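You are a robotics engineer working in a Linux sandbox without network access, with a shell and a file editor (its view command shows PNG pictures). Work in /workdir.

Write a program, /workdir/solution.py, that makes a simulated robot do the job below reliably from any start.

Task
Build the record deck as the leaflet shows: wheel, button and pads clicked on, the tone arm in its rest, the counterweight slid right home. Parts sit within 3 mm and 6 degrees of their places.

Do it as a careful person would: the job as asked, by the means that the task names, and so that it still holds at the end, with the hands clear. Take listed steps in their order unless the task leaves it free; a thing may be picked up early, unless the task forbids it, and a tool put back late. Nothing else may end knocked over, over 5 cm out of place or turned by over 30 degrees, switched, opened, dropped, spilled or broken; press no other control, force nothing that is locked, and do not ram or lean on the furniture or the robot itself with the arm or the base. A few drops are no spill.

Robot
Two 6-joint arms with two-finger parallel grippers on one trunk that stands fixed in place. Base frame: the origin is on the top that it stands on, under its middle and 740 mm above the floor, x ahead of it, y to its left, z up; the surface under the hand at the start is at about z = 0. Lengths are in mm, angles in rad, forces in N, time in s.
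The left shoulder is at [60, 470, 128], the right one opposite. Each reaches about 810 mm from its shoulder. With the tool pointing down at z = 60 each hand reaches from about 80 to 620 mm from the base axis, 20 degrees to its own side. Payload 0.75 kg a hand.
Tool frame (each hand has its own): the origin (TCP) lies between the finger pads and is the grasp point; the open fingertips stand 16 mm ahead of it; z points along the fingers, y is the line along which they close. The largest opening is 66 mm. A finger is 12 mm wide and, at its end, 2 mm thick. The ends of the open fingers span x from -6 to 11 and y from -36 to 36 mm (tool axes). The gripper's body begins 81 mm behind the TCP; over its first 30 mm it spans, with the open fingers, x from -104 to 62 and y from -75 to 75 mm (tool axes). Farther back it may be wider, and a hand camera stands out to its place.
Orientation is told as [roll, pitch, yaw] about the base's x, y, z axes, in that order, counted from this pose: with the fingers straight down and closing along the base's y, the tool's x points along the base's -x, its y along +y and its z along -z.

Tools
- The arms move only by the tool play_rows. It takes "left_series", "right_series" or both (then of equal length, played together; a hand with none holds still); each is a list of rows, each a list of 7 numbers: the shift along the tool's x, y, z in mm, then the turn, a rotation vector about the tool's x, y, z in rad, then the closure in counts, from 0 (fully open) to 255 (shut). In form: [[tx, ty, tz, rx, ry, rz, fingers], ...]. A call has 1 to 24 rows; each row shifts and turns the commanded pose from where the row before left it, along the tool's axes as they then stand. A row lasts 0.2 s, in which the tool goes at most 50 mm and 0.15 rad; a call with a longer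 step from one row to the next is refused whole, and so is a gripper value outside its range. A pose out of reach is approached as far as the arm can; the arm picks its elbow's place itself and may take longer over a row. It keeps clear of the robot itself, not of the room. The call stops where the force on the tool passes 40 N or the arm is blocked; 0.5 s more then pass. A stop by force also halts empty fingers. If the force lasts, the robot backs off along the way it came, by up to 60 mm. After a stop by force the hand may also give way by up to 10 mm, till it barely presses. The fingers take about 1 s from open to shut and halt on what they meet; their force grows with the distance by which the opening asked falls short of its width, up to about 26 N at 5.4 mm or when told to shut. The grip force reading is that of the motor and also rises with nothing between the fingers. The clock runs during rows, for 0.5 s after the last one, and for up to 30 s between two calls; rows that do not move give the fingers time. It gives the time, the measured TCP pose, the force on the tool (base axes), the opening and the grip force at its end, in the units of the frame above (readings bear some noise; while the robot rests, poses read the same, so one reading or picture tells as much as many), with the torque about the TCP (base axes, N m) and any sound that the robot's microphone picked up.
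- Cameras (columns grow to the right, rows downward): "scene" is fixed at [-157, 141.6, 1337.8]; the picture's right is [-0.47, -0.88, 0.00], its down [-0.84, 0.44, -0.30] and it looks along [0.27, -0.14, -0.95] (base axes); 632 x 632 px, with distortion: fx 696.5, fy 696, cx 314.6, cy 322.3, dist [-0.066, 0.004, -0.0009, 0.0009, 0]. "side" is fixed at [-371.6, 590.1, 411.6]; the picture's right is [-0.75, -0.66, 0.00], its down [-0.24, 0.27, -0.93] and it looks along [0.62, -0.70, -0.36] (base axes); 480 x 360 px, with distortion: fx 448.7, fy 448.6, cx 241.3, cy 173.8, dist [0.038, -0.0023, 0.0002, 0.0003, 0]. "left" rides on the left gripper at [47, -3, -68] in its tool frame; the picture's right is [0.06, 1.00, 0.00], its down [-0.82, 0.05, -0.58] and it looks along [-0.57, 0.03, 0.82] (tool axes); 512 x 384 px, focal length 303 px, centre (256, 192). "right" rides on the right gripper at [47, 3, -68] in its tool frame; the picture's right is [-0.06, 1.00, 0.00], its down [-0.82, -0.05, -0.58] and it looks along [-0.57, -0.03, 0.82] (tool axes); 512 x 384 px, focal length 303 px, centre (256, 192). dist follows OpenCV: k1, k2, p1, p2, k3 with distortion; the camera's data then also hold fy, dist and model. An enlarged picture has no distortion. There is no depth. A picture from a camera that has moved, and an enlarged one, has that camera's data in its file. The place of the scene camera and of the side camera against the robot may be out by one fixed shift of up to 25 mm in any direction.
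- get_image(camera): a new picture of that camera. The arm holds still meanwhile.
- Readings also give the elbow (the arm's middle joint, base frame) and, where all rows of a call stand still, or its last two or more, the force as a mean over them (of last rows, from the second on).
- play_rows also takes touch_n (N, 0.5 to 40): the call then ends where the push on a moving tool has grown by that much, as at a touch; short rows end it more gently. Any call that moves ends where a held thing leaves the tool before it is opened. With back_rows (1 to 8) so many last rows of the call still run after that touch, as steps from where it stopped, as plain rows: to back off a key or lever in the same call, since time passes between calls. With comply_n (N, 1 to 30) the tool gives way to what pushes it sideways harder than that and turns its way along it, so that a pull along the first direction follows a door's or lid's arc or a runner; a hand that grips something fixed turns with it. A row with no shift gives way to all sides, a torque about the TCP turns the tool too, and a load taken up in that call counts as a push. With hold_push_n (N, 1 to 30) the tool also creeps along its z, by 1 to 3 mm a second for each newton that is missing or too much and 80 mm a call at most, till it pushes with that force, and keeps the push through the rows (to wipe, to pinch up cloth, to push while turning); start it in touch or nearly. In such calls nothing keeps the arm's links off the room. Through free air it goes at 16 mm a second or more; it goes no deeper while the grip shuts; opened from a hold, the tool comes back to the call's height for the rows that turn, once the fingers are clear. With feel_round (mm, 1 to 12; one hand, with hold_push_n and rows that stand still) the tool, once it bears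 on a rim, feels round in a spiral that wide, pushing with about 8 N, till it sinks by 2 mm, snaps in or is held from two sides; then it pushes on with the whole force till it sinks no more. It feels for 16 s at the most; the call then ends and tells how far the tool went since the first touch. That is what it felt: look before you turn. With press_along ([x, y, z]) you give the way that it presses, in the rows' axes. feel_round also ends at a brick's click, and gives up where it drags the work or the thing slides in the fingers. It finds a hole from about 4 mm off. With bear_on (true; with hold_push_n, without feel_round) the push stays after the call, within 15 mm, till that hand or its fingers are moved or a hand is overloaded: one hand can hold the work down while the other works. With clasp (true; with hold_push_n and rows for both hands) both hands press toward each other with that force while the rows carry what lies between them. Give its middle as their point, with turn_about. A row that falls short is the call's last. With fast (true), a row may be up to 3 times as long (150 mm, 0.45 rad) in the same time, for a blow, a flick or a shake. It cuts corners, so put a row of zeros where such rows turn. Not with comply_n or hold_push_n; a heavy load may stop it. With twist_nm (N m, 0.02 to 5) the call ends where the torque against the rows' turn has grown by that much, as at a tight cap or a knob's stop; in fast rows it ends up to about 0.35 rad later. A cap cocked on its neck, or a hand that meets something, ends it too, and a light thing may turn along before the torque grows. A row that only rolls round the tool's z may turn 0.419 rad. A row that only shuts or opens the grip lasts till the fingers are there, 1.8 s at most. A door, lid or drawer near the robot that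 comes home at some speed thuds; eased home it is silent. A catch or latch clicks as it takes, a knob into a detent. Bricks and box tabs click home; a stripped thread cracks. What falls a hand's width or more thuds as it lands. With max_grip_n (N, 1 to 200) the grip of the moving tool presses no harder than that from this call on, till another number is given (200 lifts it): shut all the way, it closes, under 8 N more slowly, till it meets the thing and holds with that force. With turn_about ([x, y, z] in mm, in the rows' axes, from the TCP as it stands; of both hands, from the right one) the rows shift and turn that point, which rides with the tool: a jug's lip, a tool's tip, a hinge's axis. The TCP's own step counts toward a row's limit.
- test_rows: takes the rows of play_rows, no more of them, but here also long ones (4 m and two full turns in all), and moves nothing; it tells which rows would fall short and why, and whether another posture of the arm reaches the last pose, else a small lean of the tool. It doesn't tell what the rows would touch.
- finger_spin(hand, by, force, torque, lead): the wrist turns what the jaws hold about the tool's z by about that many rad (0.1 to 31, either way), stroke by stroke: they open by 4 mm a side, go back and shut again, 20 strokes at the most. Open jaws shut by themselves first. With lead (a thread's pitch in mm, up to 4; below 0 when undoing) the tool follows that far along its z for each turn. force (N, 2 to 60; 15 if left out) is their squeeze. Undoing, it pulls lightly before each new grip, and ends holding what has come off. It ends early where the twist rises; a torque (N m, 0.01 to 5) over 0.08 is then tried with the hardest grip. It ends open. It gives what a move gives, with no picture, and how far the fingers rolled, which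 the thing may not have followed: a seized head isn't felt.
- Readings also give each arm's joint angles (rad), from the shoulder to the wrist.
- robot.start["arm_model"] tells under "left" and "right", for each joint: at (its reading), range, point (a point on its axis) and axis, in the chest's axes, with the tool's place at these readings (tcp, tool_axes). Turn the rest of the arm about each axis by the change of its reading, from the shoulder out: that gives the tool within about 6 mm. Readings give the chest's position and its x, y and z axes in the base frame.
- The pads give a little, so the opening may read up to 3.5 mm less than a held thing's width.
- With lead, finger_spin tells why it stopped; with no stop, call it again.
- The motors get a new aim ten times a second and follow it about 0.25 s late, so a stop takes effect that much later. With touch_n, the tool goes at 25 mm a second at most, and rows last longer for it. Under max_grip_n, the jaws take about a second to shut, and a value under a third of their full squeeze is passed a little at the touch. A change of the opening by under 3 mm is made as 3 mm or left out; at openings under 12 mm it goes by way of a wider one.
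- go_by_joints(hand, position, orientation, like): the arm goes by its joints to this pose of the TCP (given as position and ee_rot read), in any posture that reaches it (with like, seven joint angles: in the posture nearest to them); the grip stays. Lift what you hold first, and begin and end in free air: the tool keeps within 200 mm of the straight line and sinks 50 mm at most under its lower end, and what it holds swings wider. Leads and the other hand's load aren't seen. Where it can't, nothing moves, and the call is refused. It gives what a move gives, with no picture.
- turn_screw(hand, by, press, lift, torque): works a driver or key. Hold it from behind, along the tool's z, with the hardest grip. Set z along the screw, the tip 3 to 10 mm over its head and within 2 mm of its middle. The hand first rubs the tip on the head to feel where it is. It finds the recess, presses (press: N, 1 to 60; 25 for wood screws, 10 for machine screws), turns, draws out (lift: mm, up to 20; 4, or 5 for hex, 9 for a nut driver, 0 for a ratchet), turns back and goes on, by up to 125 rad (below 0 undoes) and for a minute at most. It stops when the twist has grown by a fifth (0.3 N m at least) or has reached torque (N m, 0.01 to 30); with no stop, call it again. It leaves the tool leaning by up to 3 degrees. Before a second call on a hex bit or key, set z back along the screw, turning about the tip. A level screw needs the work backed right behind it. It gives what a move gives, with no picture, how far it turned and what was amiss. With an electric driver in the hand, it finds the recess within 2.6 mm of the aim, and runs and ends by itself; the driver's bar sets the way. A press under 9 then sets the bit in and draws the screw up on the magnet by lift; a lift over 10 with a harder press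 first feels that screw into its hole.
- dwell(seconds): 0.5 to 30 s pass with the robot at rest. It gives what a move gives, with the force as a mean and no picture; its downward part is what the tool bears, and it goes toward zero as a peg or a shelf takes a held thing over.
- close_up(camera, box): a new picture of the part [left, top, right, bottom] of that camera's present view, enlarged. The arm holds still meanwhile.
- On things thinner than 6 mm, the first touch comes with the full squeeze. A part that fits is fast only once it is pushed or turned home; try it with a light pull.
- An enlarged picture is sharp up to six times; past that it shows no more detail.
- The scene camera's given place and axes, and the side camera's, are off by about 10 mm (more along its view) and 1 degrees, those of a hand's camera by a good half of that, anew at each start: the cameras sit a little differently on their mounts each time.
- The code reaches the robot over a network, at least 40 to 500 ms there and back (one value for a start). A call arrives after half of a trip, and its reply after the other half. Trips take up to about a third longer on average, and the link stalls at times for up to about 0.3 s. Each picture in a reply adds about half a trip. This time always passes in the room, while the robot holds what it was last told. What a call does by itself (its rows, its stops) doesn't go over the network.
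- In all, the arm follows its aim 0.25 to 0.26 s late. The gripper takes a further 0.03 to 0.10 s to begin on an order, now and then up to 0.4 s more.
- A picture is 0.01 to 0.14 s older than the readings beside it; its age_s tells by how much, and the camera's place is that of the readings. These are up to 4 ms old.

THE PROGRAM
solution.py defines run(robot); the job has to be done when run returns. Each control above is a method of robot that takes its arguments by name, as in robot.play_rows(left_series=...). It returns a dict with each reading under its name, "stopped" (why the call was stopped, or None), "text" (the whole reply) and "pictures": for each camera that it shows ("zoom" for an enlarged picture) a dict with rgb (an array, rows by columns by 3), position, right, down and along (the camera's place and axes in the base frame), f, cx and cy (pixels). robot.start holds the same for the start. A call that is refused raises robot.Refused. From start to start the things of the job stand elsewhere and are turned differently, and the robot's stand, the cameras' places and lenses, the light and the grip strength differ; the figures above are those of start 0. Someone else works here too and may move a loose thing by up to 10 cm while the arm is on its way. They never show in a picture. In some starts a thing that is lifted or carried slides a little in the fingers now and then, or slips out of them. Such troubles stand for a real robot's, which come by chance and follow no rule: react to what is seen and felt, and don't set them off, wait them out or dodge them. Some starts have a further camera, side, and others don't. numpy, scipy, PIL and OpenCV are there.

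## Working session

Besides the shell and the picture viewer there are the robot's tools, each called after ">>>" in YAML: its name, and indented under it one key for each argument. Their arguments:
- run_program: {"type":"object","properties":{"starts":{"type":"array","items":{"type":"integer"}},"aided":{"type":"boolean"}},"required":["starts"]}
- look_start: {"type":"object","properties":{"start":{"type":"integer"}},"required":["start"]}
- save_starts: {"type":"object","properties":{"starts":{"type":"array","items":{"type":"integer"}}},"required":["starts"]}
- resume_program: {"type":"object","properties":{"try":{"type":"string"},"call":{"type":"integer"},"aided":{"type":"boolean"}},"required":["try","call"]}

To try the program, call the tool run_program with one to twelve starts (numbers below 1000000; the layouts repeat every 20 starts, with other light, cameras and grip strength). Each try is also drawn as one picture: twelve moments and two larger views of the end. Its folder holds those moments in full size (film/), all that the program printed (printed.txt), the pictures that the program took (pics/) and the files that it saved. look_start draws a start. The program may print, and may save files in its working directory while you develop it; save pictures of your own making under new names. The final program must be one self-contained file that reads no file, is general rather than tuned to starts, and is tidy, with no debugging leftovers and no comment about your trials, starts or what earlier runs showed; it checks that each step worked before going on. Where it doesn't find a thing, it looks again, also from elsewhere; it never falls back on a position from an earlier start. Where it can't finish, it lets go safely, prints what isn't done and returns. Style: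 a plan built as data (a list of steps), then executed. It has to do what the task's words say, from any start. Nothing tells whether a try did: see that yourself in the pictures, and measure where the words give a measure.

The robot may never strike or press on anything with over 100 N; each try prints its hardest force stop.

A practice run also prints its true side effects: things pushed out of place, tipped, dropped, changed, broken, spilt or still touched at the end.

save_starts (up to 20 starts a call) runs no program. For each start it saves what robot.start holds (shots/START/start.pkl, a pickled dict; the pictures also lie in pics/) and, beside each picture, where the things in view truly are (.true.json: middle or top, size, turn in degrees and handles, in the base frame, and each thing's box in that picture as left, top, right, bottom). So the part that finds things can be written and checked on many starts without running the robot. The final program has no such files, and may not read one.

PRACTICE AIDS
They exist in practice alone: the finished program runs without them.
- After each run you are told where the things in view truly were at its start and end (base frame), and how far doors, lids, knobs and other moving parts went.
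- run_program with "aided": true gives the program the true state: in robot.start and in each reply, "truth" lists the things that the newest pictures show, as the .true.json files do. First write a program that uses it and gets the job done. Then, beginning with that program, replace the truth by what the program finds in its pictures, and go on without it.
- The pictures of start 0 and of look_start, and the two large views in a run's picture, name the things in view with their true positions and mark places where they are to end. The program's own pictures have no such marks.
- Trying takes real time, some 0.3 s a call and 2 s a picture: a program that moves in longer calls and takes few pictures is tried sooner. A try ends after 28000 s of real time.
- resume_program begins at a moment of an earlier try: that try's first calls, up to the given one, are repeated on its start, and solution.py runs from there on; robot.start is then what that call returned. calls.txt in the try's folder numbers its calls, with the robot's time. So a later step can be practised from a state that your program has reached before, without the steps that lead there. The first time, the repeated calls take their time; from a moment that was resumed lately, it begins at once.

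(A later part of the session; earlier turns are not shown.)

```bash
cd /workdir && cat src/72_search.py src/82_survey.py
```

```text
# ---------------------------------------------------------------- finding loose parts in views from above

Find = collections.namedtuple("Find", "score T support paint")
SIGHT_ANGLES = np.arange(0, 181, 5) * DEG
# The broad parts: on which board and where each is held, and how high it is when it lies loose.
HOLDERS = {"platter": ("left board", pose((40, 0, 20)), 0), "tone arm": ("right board", pose((60, -65, 22)), 2)}


def sweep(shape, near, views, reach, yaw, step, hidden=None, rise=0.1):
    """The best fit of a level thing to some top views, within a reach, a yaw and a rise of a pose."""
    pitch = 1.2 * step / np.linalg.norm(np.ptp(shape.corners[:, :2], axis=0) / 2)
    turns = [near @ pose(rotation=turn(Z * k * pitch)) for k in range(-int(yaw / pitch), int(yaw / pitch) + 1)]
    starts = [level_with(near, slide(shape, turns, view, reach, step, hidden), view) for view in views]
    slack = spread(3 * step, 1e-4, 2 * pitch, rise=rise)
    return max((fit(shape, T, views, slack, 3 * step, step, hidden) for T in [near, *starts]), key=lambda f: f.evidence)


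def paints_in(view, things):
    """For each paint, how well (0 to 1) each pixel has it, unless it is a known thing's own.

    The neutral paints have to differ from the ground that they are seen against.
    """
    r, g, b = cv2.split(np.log(view.blurred(0.8) + 6))
    warm, yellow, light = r - g, g - b, g - np.median(g[view.covered == 0])
    ground, strange = np.zeros_like(view.covered), np.zeros_like(g)
    for k, thing in enumerate(sorted(things, key=lambda thing: thing.corners[:, 2].max()), 1):
        ground[view.filled_by(thing.shape, thing.T)] = k
    for k in np.unique(ground[view.covered == 0]):
        here = (ground == k) & (view.covered == 0)
        strange[here] = np.hypot(*(tone[here] - np.median(tone[here]) for tone in (warm, yellow)))
    steel = ramp(strange, 0.07, 0.16) * ramp(warm + yellow, 0.6, 0.35)
    dull = ramp(warm + yellow, 1.3, 0.7)
    paints = np.array([ramp(warm, 0.8, 1.1) * ramp(warm - yellow, 0.3, 0.6),
                       ramp(yellow - warm, 0.35, 0.6) * ramp(yellow, 0.35, 0.5),
                       dull * ramp(light, -0.4, -0.9),
                       np.maximum(steel * ramp(light, 0.5, 0.2), 0.6 * dull * ramp(light, -0.2, -0.6)),
                       steel * ramp(light, -0.1, 0.2),
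                       steel * ramp(light, -1.2, -0.7)])
    for thing in things:
        for paint in {min(solid.paint, BLACK) for solid in thing.shape.solids if solid.paint is not None}:
            paints[paint:paint + 1 if paint < BLACK else None, view.filled_by(thing.shape, thing.T, 2)] = 0
    return paints


@functools.lru_cache(None)
def stencils(kind):
    """A part seen from SIGHT_ANGLES off its axis: points about its middle, tangents, paints, the outline's length."""
    found = []
    for angle in SIGHT_ANGLES:
        eye = kind.middle + turn(Y * angle) @ (330 * Z)
        (edges, tangents), (faces, areas, paints) = kind.shape.outline(eye, 1.0), kind.shape.painted(eye, 2.0)
        on_edges = np.arange(56) * len(edges) // 56
        on_faces = np.searchsorted(np.cumsum(areas), (np.arange(32) + 0.5) / 32 * areas.sum())
        found.append((np.vstack([edges[on_edges], faces[on_faces]]) - kind.middle,
                      np.vstack([tangents[on_edges], np.tile(X, (32, 1))]), np.r_[[-1] * 56, paints[on_faces]], len(edges)))
    return [np.array(column) for column in zip(*found)]


@functools.lru_cache(None)
def attitudes(kind):
    """Directions that a part's axis may have, and by how much those in which it rests are favoured."""
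    pitch = 4.2 / np.linalg.norm(kind.shape.corners - kind.middle, axis=1).max()
    rests = [angle_between(rest[:3, 2], Z) for rest in kind.rests]
    tilts = [(tilt, 1.0) for tilt in {0.0, *rests}] + [(tilt, 0.85) for tilt in np.arange(pitch, math.pi - pitch / 2, pitch)]
    found = [(turn(Z * yaw) @ turn(Y * tilt) @ Z, favour) for tilt, favour in tilts
             for yaw in np.linspace(0, 2 * math.pi, 1 + int(2 * math.pi * math.sin(tilt) / pitch), endpoint=False)]
    return [np.array(column) for column in zip(*found)]


class Search:
    """Looks in some top views for small parts, by the paints and edges that the known things don't explain."""

    def __init__(self, things, views):
        self.things, self.views = list(things), views
        self.hidden, self.relief = hidden_by(things), Relief(things)
        self.maps = {view: EdgeMap(view, 0.75 * view.eye[2] / view.f, paints_in(view, things)) for view in views}
        self.crowds = {edges: self.unexplained(edges) for edges in self.maps.values()}

    def unexplained(self, edges):
        """How densely edges on the table that belong to no known thing lie round each pixel."""
        strength = edges.strength.copy()
        for thing in self.things:
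            for pixel in seen_edges(thing.shape, thing.T, edges.view, 1.0)[2]:
                cv2.circle(strength, np.round((pixel + 0.5) * edges.factor - 0.5).astype(int), 2, 0, -1)
        strength *= cv2.resize(np.uint8(edges.view.filled_by(TABLE, np.eye(4))), strength.shape[::-1])
        return cv2.GaussianBlur(np.maximum(strength - 0.35, 0), (0, 0), 7)

    def spots(self, kind, edges, crowd):
        """The pixels round which a part's paints and unexplained edges crowd."""
        shown = edges.maps[edges.BINS:].astype(np.float32) / 255
        promise = crowd * np.min([cv2.GaussianBlur(np.maximum(shown[solid.paint] - edges.UNSEEN, 0), (0, 0), 5)
                                  for solid in kind.shape.solids if solid.paint is not None], axis=0)
        for _ in range(5):
            _, most, _, at = cv2.minMaxLoc(promise)
            if most < 0.001:
                return
            cv2.circle(promise, at, 16, 0, -1)
            yield (np.array(at) + 0.5) / edges.factor

    def guesses(self, kind, edges, pixel):
        """A few unlike poses, with their scores, in which a part matches what is seen near a pixel."""
        view, (axes, favours), (points, tangents, paints, lengths) = edges.view, attitudes(kind), stencils(kind)
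        spot = view.on_level(pixel, 15 + self.relief.under(view.on_level(pixel[None], 20), 0)[0])
        sight = unit(view.eye - spot)
        sideways = unit(np.cross(axes, sight))
        frames = np.stack([np.cross(sideways, axes), sideways, axes], axis=1)
        angle = np.round(np.arccos(axes @ sight) / SIGHT_ANGLES[1]).astype(int)
        scale, reach = view.f / (view.eye[2] - spot[2]), max(13, 0.3 * np.ptp(kind.shape.corners[:, 2]))
        supports, shifts = edges.match(spot + points[angle] @ frames, tangents[angle] @ frames, reach * scale, paints[angle])
        scores = favours * np.sqrt(lengths[angle]) * (supports - 0.25)
        for _ in range(3):
            k = scores.argmax()
            middle = spot + view.camera[:3, :2] @ shifts[k] / scale
            yield scores[k], self.dropped(kind, pose(middle, frames[k].T) @ pose(-kind.middle), view.eye)
            scores = np.where(axes @ axes[k] > 0.85, -np.inf, scores)

    def dropped(self, kind, T, eye):
        """Pose T, shifted along the line of sight till the part lies on what is under it."""
        sight = eye - apply(T, kind.middle)
        for _ in range(3):
            T = shifted(T, -sight / sight[2] * self.relief.gap(apply(T, kind.shape.corners), 0))
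        return T

    def showing(self, points):
        return [view for view in self.views if view.shows(view.pixels(points)).any()]

    def paint_share(self, shape, T):
        """How much of what the views would show of a part has its paint."""
        right = whole = 1e-6
        for view in self.showing(apply(T, shape.corners)):
            points, areas, paints = shape.painted(apply(inv(T), view.eye), 2.0)
            pixels = view.pixels(apply(T, points))
            seen = view.shows(pixels) & ~self.hidden(apply(T, points), view.eye)
            x, y = ((pixels[seen] + 0.5) * self.maps[view].factor).astype(int).T
            right += areas[seen] @ self.maps[view].maps[EdgeMap.BINS + paints[seen], y, x] / 255
            whole += areas[seen].sum()
        return right / whole

    def measured(self, kind, T, tilt=8 * DEG, rise=4):
        """Fits a small part to all views that show it."""
        middle = apply(T, kind.middle)
        slack = spread(4, tilt, 1e-4 if kind.is_round else 20 * DEG, T[:3, 2])
        slack[2, 2] = rise ** 2
        best = max((fit(kind.shape, T @ spin, self.showing(around(middle, 8)), slack, 3.5, 1.2, self.hidden, middle)
                    for spin in (ANY_TURN[:1] if kind.is_round else ANY_TURN[:12:3])), key=lambda f: f.evidence)
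        paint = self.paint_share(kind.shape, best.T)
        return Find(best.evidence * paint, best.T, best.support, paint)

    def at_rest(self, kind, find):
        """The part's pose, on its floor and upright if the views allow that."""
        middle, axis = apply(find.T, kind.middle), find.T[:3, 2]
        upright = abs(axis[2]) > math.cos(9 * DEG)
        T = nudged(find.T, np.r_[0, 0, 0, turn_of(swing(axis, np.sign(axis[2]) * Z)) * upright], middle)
        eye = np.mean([view.eye for view in self.showing(around(middle, 8))] or [middle + Z], axis=0)
        rested = self.measured(kind, self.dropped(kind, T, eye), (0.2 if upright else 4) * DEG, 0.6)
        return rested.T if rested.score > 0.8 * find.score else find.T

    def finds(self, kind, count):
        """The most promising places of a kind of small part that bear a closer look, the best first."""
        guesses = [guess for edges, crowd in self.crowds.items() for pixel in self.spots(kind, edges, crowd)
                   for guess in self.guesses(kind, edges, pixel)]
        chosen = []
        for _, T in sorted(guesses, key=lambda guess: -guess[0]):
            if len(chosen) < count and all(norm(apply(T, kind.middle) - apply(other, kind.middle)) > 5
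                                           or T[:3, 2] @ other[:3, 2] < 0.95 for other in chosen):
                chosen.append(T)
        finds = sorted((self.measured(kind, T) for T in chosen), key=lambda find: -find.score)
        return [find for find in finds if find.score > 22 and find.support > 0.3 and find.paint > 0.38]

    def place_small(self, parts):
        """Gives those of some small parts that are found. A kind whose best place another takes has to wait."""
        kinds = collections.Counter(kind_of(part.name) for part in parts)
        offers = [(find, kind) for kind, number in kinds.items() for find in self.finds(kind, 5 + 3 * number)]
        placed, waiting = [], set()
        for find, kind in sorted(offers, key=lambda offer: -offer[0].score):
            skins = [solid.skin(4) for solid in kind.shape.solids]
            core = apply(find.T, np.vstack([points - 2 * normals for points, normals in skins]))
            rivals = {kind_of(part.name) for part in placed if part.shape.depth(apply(inv(part.T), core)).max() > 1}
            part = next((part for part in parts if kind_of(part.name) is kind and part not in placed), None)
            if rivals - {kind}:
                waiting.add(kind)
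            elif part and not rivals and kind not in waiting:
                part.T = self.at_rest(kind, find)
                placed.append(part)
        return placed


def place_broad(part, known, views):
    """Tells whether the platter or the tone arm is found where it was, or lying on a board or the table near by."""
    hidden, low = hidden_by(known), HOLDERS[part.name][2]
    views = [view for view in views if view.shows(view.pixels(around(part.corners, 30))).any()]
    best = sweep(part.shape, part.T, views, 15, 8 * DEG, 2, hidden)
    for z in (part.T[2, 3], 8 + low, low) if best.support < 0.4 else ():
        near = pose((*part.T[:2, 3], z), turn(Z * heading(part.T)))
        rough = sweep(part.shape, near, views, 130, 60 * DEG, 4, hidden).T
        best = max(best, sweep(part.shape, rough, views, 6, 3 * DEG, 2, hidden), key=lambda f: f.evidence)
    is_found = best.support > 0.35 and best.evidence > 60
    part.T = best.T if is_found else part.T
    return is_found


def place_parts(parts, known, views):
    """Looks for some parts in top views, among the known things; gives those that aren't found."""
    missing, known = list(parts), list(known)
    for view, thing in itertools.product(views, known):
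        if thing.shape in (LEAFLET, POST, ARM_BASE):
            view.cover(thing.shape, thing.T)
    placed = [part for part in missing if part.name in HOLDERS and place_broad(part, known, views)]
    while True:
        known, missing = known + placed, [part for part in missing if part not in placed]
        small = [part for part in missing if part.name not in HOLDERS]
        placed = small and Search(known, views).place_small(small)
        if not placed:
            return missing
# ---------------------------------------------------------------- finding out where everything is

TABLE_SPOTS = np.array([(x, y, 0.0) for x in range(-20, 661, 20) for y in range(-560, 561, 20)])
# What has to be kept clear of before it has been seen: parts anywhere, and something tall at the far side.
ANY_PART = block((-100, -700, 0), (790, 700, 90))
ANY_STAND = block((600, -330, 0), (790, 330, 280))
# Where the other big things are looked for, from the plinth; how far round that; the support that they need.
FURNITURE = {"left board": (LEFT_BOARD, (30, 280), 90, 0.45), "right board": (RIGHT_BOARD, (30, -280), 90, 0.4),
             "leaflet": (LEAFLET, (290, 0), 150, 0.3)}
# What one more view of a spot is worth, by the number of views that show it already.
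VIEW_WORTH = np.array([1, 0.6, 0.08, 0.02])


def in_sight(view, points, relief):
    """Which points a view shows from steeply above, with nothing in the way."""
    rays = (view.eye - points) / (view.eye - points)[:, 2:]
    seen = view.shows(view.pixels(points), 12) & (np.hypot(rays[:, 0], rays[:, 1]) < 0.9)
    for rise in (12, 25, 50, 90, 160, 240):
        seen &= relief.under(points + rise * rays, 2) < points[:, 2] + rise
    return seen


class Survey:
    """Looks over the bench, and keeps the top views that it has taken."""

    def __init__(self, shop):
        self.shop, self.bench, self.views = shop, shop.bench, []

    def look_over(self, points, weights, count, distance=330):
        """Takes up to so many top views, from where they show most that is new of some weighted points."""
        relief, sights, offers = self.bench.relief(), self.bench.relief(self.bench.get("unseen")), []
        for hand in self.shop.hands:
            hand.set_opening(FULL_OPENING)
            outlook = hand.outlook()
            for x, y, yaw in itertools.product(range(100, 581, 80), range(-560, 561, 80), (0, 50, -50)):
                T = hand.viewpoint(np.array([x, y, 0]), yaw * DEG, -15 * DEG, distance)
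                q, outlook.camera = hand.posture(T), T @ hand.mount()
                if q is not None and strain(q) < 2 and hand.is_clear(q, q, relief, 18, 22):
                    offers.append((hand, T, outlook.eye, in_sight(outlook, points, sights)))
        eyes, chosen = [view.eye for view in self.views], []
        counts = sum((in_sight(view, points, sights) for view in self.views), np.zeros(len(points), int))
        for _ in range(count):
            worth = weights * VIEW_WORTH[np.minimum(counts, 3)]
            offers = [offer for offer in offers if all(norm(offer[2] - eye) > 80 for eye in eyes)]
            best = max(offers, key=lambda offer: worth @ offer[3], default=None)
            if best is None or worth @ best[3] < 0.03 * weights.sum():
                break
            eyes, chosen, counts = eyes + [best[2]], chosen + [best], counts + best[3]
        for hand, T, *_ in sorted(chosen, key=lambda offer: (offer[0].name, offer[2][1])):
            with contextlib.suppress(Setback):
                self.shop.go(hand, T)
                self.views.append(hand.mosaic())

    def look_round(self, things, reach, count, **options):
        """Looks over the table within a reach of some things, the nearest part of it first."""
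        points = TABLE_SPOTS + np.outer(self.bench.relief(self.bench.get("unseen")).under(TABLE_SPOTS, 0) + 12, Z)
        ways = [np.linalg.norm(np.maximum(abs(points - thing.corners.mean(axis=0)) - np.ptp(thing.corners, axis=0) / 2, 0)[:, :2], axis=1)
                for thing in things]
        weights = ramp(np.min(ways, axis=0), reach, reach / 3)
        self.look_over(points[weights > 0], weights[weights > 0], count, **options)

    def lay_out(self):
        """Tells whether the plinth, the boards and the leaflet are each found, roughly, in one of the views."""
        def found(name, shape, near, reach, support):
            rough = [(sweep(shape, near, [view], reach, 15 * DEG, 5).T, view) for view in self.views]
            best, view = max(((sweep(shape, T, [view], 30, 4 * DEG, 3, rise=20), view) for T, view in rough),
                             key=lambda pair: pair[0].evidence)
            if best.support > support:
                self.bench.add(name, shape, level_with(near, best.T, view))
            return best.support > support

        return found("plinth", PLINTH, pose((300, 0, DECK_HEIGHT)), 170, 0.48) and all(
            found(name, shape, self.bench["plinth"].T @ pose((*place, -DECK_HEIGHT)), *more)
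            for name, (shape, place, *more) in FURNITURE.items())

    def overview(self):
        """Finds the big things with the scene camera, or else with the hands from high above."""
        self.bench.add("post", POST, np.eye(4))
        self.bench.add("unseen", Shape(ANY_PART, ANY_STAND), np.eye(4))
        for hand in self.shop.hands:
            self.bench.add(hand.name + " base", ARM_BASE, pose(SHOULDER[hand.name] * (1, 1, 0)))
        for hand in self.shop.hands:
            with contextlib.suppress(Setback):
                self.shop.park(hand)
        height, width = np.shape(self.shop.robot.start["pictures"]["scene"]["rgb"])[:2]
        picture = self.shop.robot.close_up(camera="scene", box=[0, 0, width, height])["pictures"]["zoom"]
        self.views.append(top_view([View(picture)], np.array([-50, -650]), np.array([1050, 650]), 0.7))
        for _ in range(3):
            if self.lay_out():
                self.views.clear()
                return self.bench.add("unseen", Shape(ANY_PART), np.eye(4))
            self.look_round([Thing("middle", PLINTH, pose((350, 0, 0)))], 400, 3, distance=430)
        raise Setback("the plinth, the boards and the leaflet aren't all seen")

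    def find(self, parts, near):
        """Finds loose parts in views taken ever farther round some things, each in two views if that can be had.

        Gives those that stay missing.
        """
        unseen = self.bench.get("unseen")
        for reach, count in ((170, 3), (300, 4), (900, 6), (900, 6), (0, 0)):
            missing = place_parts(parts, self.bench.others(*parts, unseen), self.views)
            self.bench.update((part.name, part) for part in parts if part not in missing)
            if missing:
                if count:
                    self.look_round(near, reach, count)
                continue
            middles, sights = np.array([part.corners.mean(axis=0) for part in parts]), self.bench.relief(*parts, unseen)
            seldom, before = sum(in_sight(view, middles, sights) for view in self.views) < 2, len(self.views)
            if seldom.any() and 0 < reach < 900:
                self.look_over(middles[seldom], np.ones(seldom.sum()), min(count, seldom.sum()))
            if len(self.views) == before:
                break
            parts = list(itertools.compress(parts, seldom))
        return missing

    def take_stock(self):
        """Measures the big things and finds all parts."""
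        boards = [self.bench["left board"], self.bench["right board"]]
        self.look_round(boards, 170, 7)
        for thing in map(self.bench.get, FURNITURE):
            best = sweep(thing.shape, thing.T, self.views, 25, 3 * DEG, 2, hidden_by([self.bench["plinth"]]))
            thing.T = best.T if best.support > 0.3 else thing.T
        held = {name: self.bench[board].T @ place for name, (board, place, _) in HOLDERS.items()}
        missing = self.find([Thing(step.part, kind_of(step.part).shape, held.get(step.part)) for step in PLAN], boards)
        if missing:
            raise Setback("not found: " + ", ".join(part.name for part in missing))
        del self.bench["unseen"]

    def locate(self, part):
        """Finds a part anew, and any other loose one that is seen to have left its place."""
        loose = [self.bench[step.part] for step in PLAN if step.part not in self.bench.seated and step.part != part.name]
        self.look_round([part], 150, 2)
        gone = []
        for thing in loose:
            middle, hidden = thing.corners.mean(axis=0), hidden_by(self.bench.others(thing, part))
            views = [view for view in self.views if in_sight(view, middle[None], self.bench.relief(thing, part))[0]]
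            if views and fit(thing.shape, thing.T, views, spread(1.5, 2 * DEG), 2.5, 1.2, hidden, middle).support < 0.3:
                gone.append(thing)
        if part in self.find([part, *gone], [part, *gone]):
            raise Setback("it isn't found")
```

```bash
cd /workdir && cat src/70_grasps.py src/40_kinematics.py
```

```text
# ---------------------------------------------------------------- how the parts can be held

FINGER_MIDDLE, PAD_MIDDLE, PAD_END = 3.7, 3.0, 14.8
LEANS = [sign * angle * DEG for angle in (0, 12, 24, 34, 42, 50, 60, 75, 90, 105, 120, 130, 138, 146, 160, 180)
         for sign in ((1, -1) if 0 < angle < 180 else (1,))]
ANY_TURN = [pose(rotation=turn(Z * k * 15 * DEG)) for k in range(24)]
HALF_TURNS = ANY_TURN[::12]
STEEPEST = 58 * DEG
HOVER = 55.0
CAMERA_PLACE = np.array([47.0, 0, -68])
ROOM_COST = {18: 0.0, 11: 0.2, 7: 0.6, 4: 1.6, 2: 4.5}

Grasp = collections.namedtuple("Grasp", "tool width cost")
Hold = collections.namedtuple("Hold", "cost part q opening short")
Carry = collections.namedtuple("Carry", "cost hand grasp take leave")


class Kind:
    """A kind of part.

    Its grips are (width, from z, to z[, place]) of the lines along which the pads may touch it, its crown is
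    (opening, z) for fingertips that press it home, its rests are the tilts at which it lies on a level top,
    and its turns are those that leave it the same.
    """

    def __init__(self, shape, grips, crown, rests, turns=ANY_TURN, two_ended=False):
        self.shape, self.grips, self.crown, self.turns, self.two_ended = shape, grips, crown, turns, two_ended
        self.rests = [self.resting(tilt * DEG) for tilt in rests]
        self.is_round = turns is ANY_TURN
        self.middle = (shape.corners.min(axis=0) + shape.corners.max(axis=0)) / 2 * (Z if self.is_round else 1)

    def resting(self, tilt):
        T = pose(rotation=turn(Y * tilt))
        corners = apply(T, self.shape.corners)
        return shifted(T, -np.r_[corners[:, :2].mean(axis=0), corners[:, 2].min()])

    def aliases(self, T):
        """The poses that leave the part as it is at T; the first has its y axis level."""
        if self.is_round and abs(T[2, 2]) < 0.995:
            level = unit(np.cross(Z, T[:3, 2]))
            T = pose(T[:3, 3], np.c_[np.cross(level, T[:3, 2]), level, T[:3, 2]])
        ends = [T, T @ pose(2 * self.middle, turn(Y * math.pi))] if self.two_ended else [T]
        return [end @ spin for end in ends for spin in self.turns]

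    def doubt(self, tool, width):
        """How badly, in mm, the hand's camera tells the sideways place of the part's end in a grasp."""
        eye = apply(tool, CAMERA_PLACE)
        points, tangents = self.shape.outline(eye, 1.5)
        seen = ~fingers(width - 2).hides(apply(inv(tool), points), CAMERA_PLACE)
        pull = np.cross(tangents[seen], unit(points[seen] - eye))
        rows = np.c_[pull, np.cross(points[seen], pull)] / 0.25
        covariance = np.linalg.inv(rows.T @ rows + np.linalg.inv(spread(2, 3 * DEG)))
        return math.sqrt(covariance[0, 0] + covariance[1, 1])

    def grasps(self):
        """Poses of the tool in the part's frame, the firmest first."""
        found, leans = {}, LEANS if len(self.rests) > 1 or abs(self.rests[0][2, 2]) < 0.9 else LEANS[:5]
        for width, low, high, *place in self.grips:
            place = place[0] if place else np.eye(4)
            line = np.outer(np.arange(low + 0.25, high, 0.5), Z)
            skin = np.vstack([solid.skin(step)[0] for solid, step in zip(fingers(width + 1).solids, (2, 2, 4, 4))])
            for lean, bite, level in itertools.product(leans, (3.5, 6, 9, 14), np.linspace(low, high, 7)[1:-1]):
                tool = pose(level * Z, turn(Y * lean) @ TOOL_DOWN) @ pose((-PAD_MIDDLE, 0, bite - PAD_END))
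                x, _, z = apply(inv(tool), line).T
                held = 0.5 * ((abs(x - PAD_MIDDLE) < 5.5) & (z > -8) & (z < PAD_END - 1)).sum()
                tool = place @ tool
                key = (round(lean, 2), *np.round(tool[:3, 3] / 2.5), *np.round(tool[:3, 1]))
                if held >= 5 and key not in found and self.shape.depth(apply(tool, skin)).max() < 0:
                    found[key] = Grasp(tool, width, 36 / min(held, 18) + 2 / bite + 6 * self.doubt(tool, width))
        return sorted(found.values(), key=lambda grasp: grasp.cost)


KINDS = {
    "bearing": Kind(BEARING, [(24, 22, 31), (15.8, 1, 21)], (15, 31), (0, 80.5, 180)),
    "spindle": Kind(SPINDLE, [(7, 41, 71), (20, 31, 39)], (13, 39), (90,)),
    "wheel": Kind(WHEEL, [(23, 16, 29.5)], (8, 30), (0, 90, 180)),
    "button": Kind(BUTTON, [(26, 0, 15.5)], (8, 17), (0, 90, 180)),
    "platter": Kind(PLATTER, [(15, 0, 13.8, pose((27, 0, 0)) @ half) for half in HALF_TURNS], (22, 14), (0,), THIRDS),
    "pad": Kind(PAD, [(22, 0, 10.5)], (8, 12), (0, 90, 180)),
    "rest": Kind(REST, [(17, 56, 72)], (12, 72), (90,), HALF_TURNS),
    "pillar": Kind(PILLAR, [(18, 30, 60)], (12, 60), (95.4,)),
    "tone arm": Kind(TONE_ARM, [(22, 0, 18.5, half) for half in HALF_TURNS], (8, 20), (0,), [np.eye(4)]),
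    "weight": Kind(WEIGHT, [(22.8, 0, 12)], None, (0, 90), two_ended=True),
}


def strain(q):
    """A cost for working in a posture that is nearly stretched, nearly singular or near a joint's end."""
    elbow, wrist, room = q[2] / DEG, abs(q[4]) / DEG, joint_room(q) / DEG
    return max(0, 65 - elbow) ** 2 / 150 + max(0, 30 - wrist) / 8 + max(0, 14 - room) / 4


class Station:
    """Some poses of a part, at one of which it is to be taken or, given the way out, to be left.

    The hand may let go of it as far as leeway short of its place. Holds like the shunned ones cost more.
    """

    def __init__(self, poses, relief, way_out=None, leeway=0, shunned=()):
        self.poses, self.relief, self.way_out, self.leeway, self.shunned = poses, relief, way_out, leeway, shunned
        self.holds = {}

    def hold(self, hand, grasp):
        """The cheapest way for a hand to have the part here in this grasp, or None."""
        key = hand.name, grasp.tool.tobytes()
        if key not in self.holds:
            best = None
            for part in self.poses:
                best = self.hold_at(hand, grasp, part, best.cost if best else math.inf) or best
            self.holds[key] = best
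        return self.holds[key]

    def hold_at(self, hand, grasp, part, limit):
        tool, way_out = part @ grasp.tool, self.way_out
        lean = angle_between(tool[:3, 2], -Z)
        q = hand.posture(tool) if lean < STEEPEST else None
        if q is None:
            return None
        cost = strain(q) + (lean / (35 * DEG)) ** 2 + 0.1 * abs(q[3]) + 0.05 * abs(q[5])
        cost += 3 * sum(abs(q - other).max() < 20 * DEG for other in self.shunned)
        if way_out is not None:
            cost += max(0, 80 - steering(jacobian(hand.name, q), way_out)[1]) / 12
        if cost >= limit:
            return None
        back = -HOVER * tool[:3, 2]
        ends = [hand.posture(shifted(tool, way), q) for way in (back, 40 * (Z if way_out is None else way_out))]
        if any(end is None for end in ends) or self.relief.gap(link_points(hand.name, q), 18) < 10:
            return None
        cost += 0.3 * sum(strain(end) for end in ends)
        ways = [0.2 * back, 0.5 * back, back]
        if way_out is None:
            choices = [(grasp.width + extra, 0, price) for extra, price in ((18, 0), (12, 0.4), (8, 1.5))]
        else:
            choices = [(grasp.width + 9, short, 0.25 * short) for short in range(0, int(self.leeway) + 1, 2)]
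            ways += [12 * way_out, 30 * way_out]
        best = None
        for opening, short, price in choices:
            if cost + price >= limit:
                break
            points = apply(tool, gripper_points(round(opening))) + (short * way_out if short else 0)
            room = self.relief.room(points, 1.5)
            room = room and min(room, self.relief.room(np.vstack([points + way for way in ways]), 1.5))
            if room and cost + price + ROOM_COST[room] < limit:
                limit = cost + price + ROOM_COST[room]
                best = Hold(limit, part, q, opening, short)
        return best


def best_carry(hands, kind, source, target, limit=math.inf):
    """The cheapest way, under a limit, to bring a part from one station to another in one grasp, or None."""
    best = None
    for grasp, hand in itertools.product(kind.grasps, hands):
        if grasp.cost >= limit:
            break
        take = source.hold(hand, grasp)
        leave = take and grasp.cost + take.cost < limit and target.hold(hand, grasp)
        if leave and grasp.cost + take.cost + leave.cost < limit:
            limit = grasp.cost + take.cost + leave.cost
            best = Carry(limit, hand, grasp, take, leave)
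    return best


def free_spots(relief, hand, radius, count=2):
    """Level places on the table or the boards with room for a part, the best for this hand first."""
    disc = np.array([r * turn(Z * a)[:, 0] for r in (0, 0.5, 1) for a in np.arange(16) * math.pi / 8])
    rated = []
    for x, y in itertools.product(range(110, 441, 15), range(-480, 481, 15)):
        spot = np.array([x, y, 0.0])
        reach = norm((spot - SHOULDER[hand.name])[:2])
        floor = relief.under(spot + radius * disc, 2)
        if 250 < reach < 480 and floor.max() < 12 and np.ptp(floor) < 2 and np.ptp(relief.under(spot + radius * disc, 7)) < 2:
            crowd = sum(np.minimum(relief.under(spot + r * disc, 18), 90).mean() for r in (60, 120))
            rated.append((crowd + abs(reach - 360) / 10, x, y, floor.max()))
    spots = []
    for _, *spot in sorted(rated):
        if len(spots) < count and all(norm(other - spot) > 90 for other in spots):
            spots.append(np.array(spot))
    return spots


def stopovers(relief, hand, kind):
    """Poses in which a part could be set down."""
    radius = 6 + max(np.hypot(*apply(rest, kind.shape.corners)[:, :2].T).max() for rest in kind.rests)
    return [pose(spot, turn(Z * yaw)) @ rest for spot in free_spots(relief, hand, radius) for rest in kind.rests
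            for yaw in (np.arange(12) * 30 * DEG if abs(rest[2, 2]) < 0.99 or not kind.is_round else [0])]


def best_detour(hands, kind, source, target, limit):
    """The first carry of the cheapest way by a stopover; failing that, of one that at least sets the part free."""
    best, stops = None, [T for hand in hands for T in stopovers(source.relief, hand, kind)]
    for T in stops:
        onward = best_carry(hands, kind, Station(kind.aliases(T), source.relief), target, limit - 3)
        first = onward and best_carry(hands, kind, source, Station(kind.aliases(T), source.relief, Z, 4), limit - onward.cost)
        if first:
            best, limit = first, first.cost + onward.cost
    if best is None and limit == math.inf:
        best = best_carry(hands, kind, source, Station([A for T in stops for A in kind.aliases(T)], source.relief, Z, 4))
    return best
# ---------------------------------------------------------------- the arms' kinematics

SHOULDER = {"left": np.array([60.0, 470, 128]), "right": np.array([60.0, -470, 128])}
JOINT_AXES = (Z, Y, Y, Z, Y, Z)
LINKS = np.array([[0, 0, 0], [59.5, 0, 300], [0, 0, 200], [0, 0, 100], [0, 0, 105], [0, 0, 94.9]])
JOINT_RANGE = np.array([[-175, 175], [-104, 70], [2, 178], [-175, 175], [-105, 126], [-175, 175]]) * DEG
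TOOL_DOWN = np.diag([-1.0, 1.0, -1.0])
LINK_WEIGHTS = np.array([0, 0.8, 0.33, 0.4, 0.12, 0.55]) * 9.81e-3
LINK_MIDDLES = np.array([0, 0.7, 0.5, 0.5, 0.5, -0.3])
SAG = np.array([0, 0.21, 0.11, 0.95, 0.47, 0]) * DEG
FRICTION = np.array([0.17, 0.55, 0.48, 0.17, 0.27, 0.22]) * DEG
FRICTION_UNDER_LOAD = np.array([0, 0.09, 0, 0, 0, 0]) * DEG
STIFFNESS = np.array([3, 3.5, 7, 1.35, 2.5, 1.25]) / DEG


def chain(hand, q):
    """The six joints' places and axes, and the tool's pose."""
    p, R, places, axes = SHOULDER[hand], np.eye(3), [], []
    for angle, axis, link in zip(q, JOINT_AXES, LINKS):
        places.append(p)
        axes.append(R @ axis)
        R = R @ turn(axis * angle)
        p = p + R @ link
    return np.array(places), np.array(axes), pose(p, R)


def jacobian(hand, q):
    places, axes, T = chain(hand, q)
    return np.c_[np.cross(axes, T[:3, 3] - places), axes].T


def postures(hand, T):
    """The elbow-up joint angles (two wrist flips) that put the tool at T; none if out of reach."""
    wrist = T[:3, 3] - T[:3, 2] * LINKS[4:, 2].sum() - SHOULDER[hand]
    upper, fore, bend = norm(LINKS[1]), LINKS[2:4, 2].sum(), math.atan2(LINKS[1, 0], LINKS[1, 2])
    cosine = (wrist @ wrist - upper ** 2 - fore ** 2) / (2 * upper * fore)
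    if abs(cosine) > 0.995:
        return []
    elbow = math.acos(cosine)
    waist = math.atan2(wrist[1], wrist[0])
    shoulder = (math.atan2(math.hypot(wrist[0], wrist[1]), wrist[2]) - bend
                - math.atan2(fore * math.sin(elbow), upper + fore * cosine))
    M = (turn(Z * waist) @ turn(Y * (shoulder + elbow + bend))).T @ T[:3, :3]
    roll, pitch = math.atan2(M[1, 2], M[0, 2]), math.acos(float(np.clip(M[2, 2], -1, 1)))
    spin = math.atan2(M[2, 1], -M[2, 0])
    return [np.array([waist, shoulder, elbow + bend, wrap(roll + flip), math.cos(flip) * pitch, wrap(spin + flip)])
            for flip in (0, math.pi)]


def joint_room(q):
    """The least distance of any joint from its end."""
    return float(np.minimum(q - JOINT_RANGE[:, 0], JOINT_RANGE[:, 1] - q).min())


def told_pose(reply, hand):
    return pose(reply[hand + "_position"], Rotation.from_euler("xyz", reply[hand + "_ee_rot"]).as_matrix() @ TOOL_DOWN)


def joint_signs(hand):
    return np.array([-1, 1, 1, -1, 1, -1]) if hand == "left" else np.ones(6)


def told_joints(reply, hand):
    return np.delete(np.array(reply[hand + "_joint angles"], float), 2) * joint_signs(hand)


def joints_at(hand, T, near):
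    """The joint angles for T that lie nearest to some others (those themselves if T is out of reach)."""
    return min(postures(hand, T) or [near], key=lambda q: norm(q - near))


def slack_band(hand, q):
    """The middle and the half width of the band in which a joint's aim can lie without moving it."""
    places, axes, T = chain(hand, q)
    middles = places + (np.vstack([places[1:], T[:3, 3]]) - places) * LINK_MIDDLES[:, None]
    levers = np.array([LINK_WEIGHTS[j:] @ (middles[j:] - places[j]) for j in range(6)])
    torques = axes[:, 1] * levers[:, 0] - axes[:, 0] * levers[:, 1]
    return -SAG * torques, FRICTION + FRICTION_UNDER_LOAD * abs(torques)


def steering(levers, axis):
    """Two light joints that steer a point across an axis, and the least lever that they have."""
    across = levers[:3] - np.outer(axis, axis @ levers[:3])
    pairs = [(pair, np.linalg.svd(across[:, pair], compute_uv=False)[-1]) for pair in ([3, 4], [0, 4], [0, 3])]
    return pairs[0] if pairs[0][1] > 85 else max(pairs, key=lambda pair: pair[1])
```

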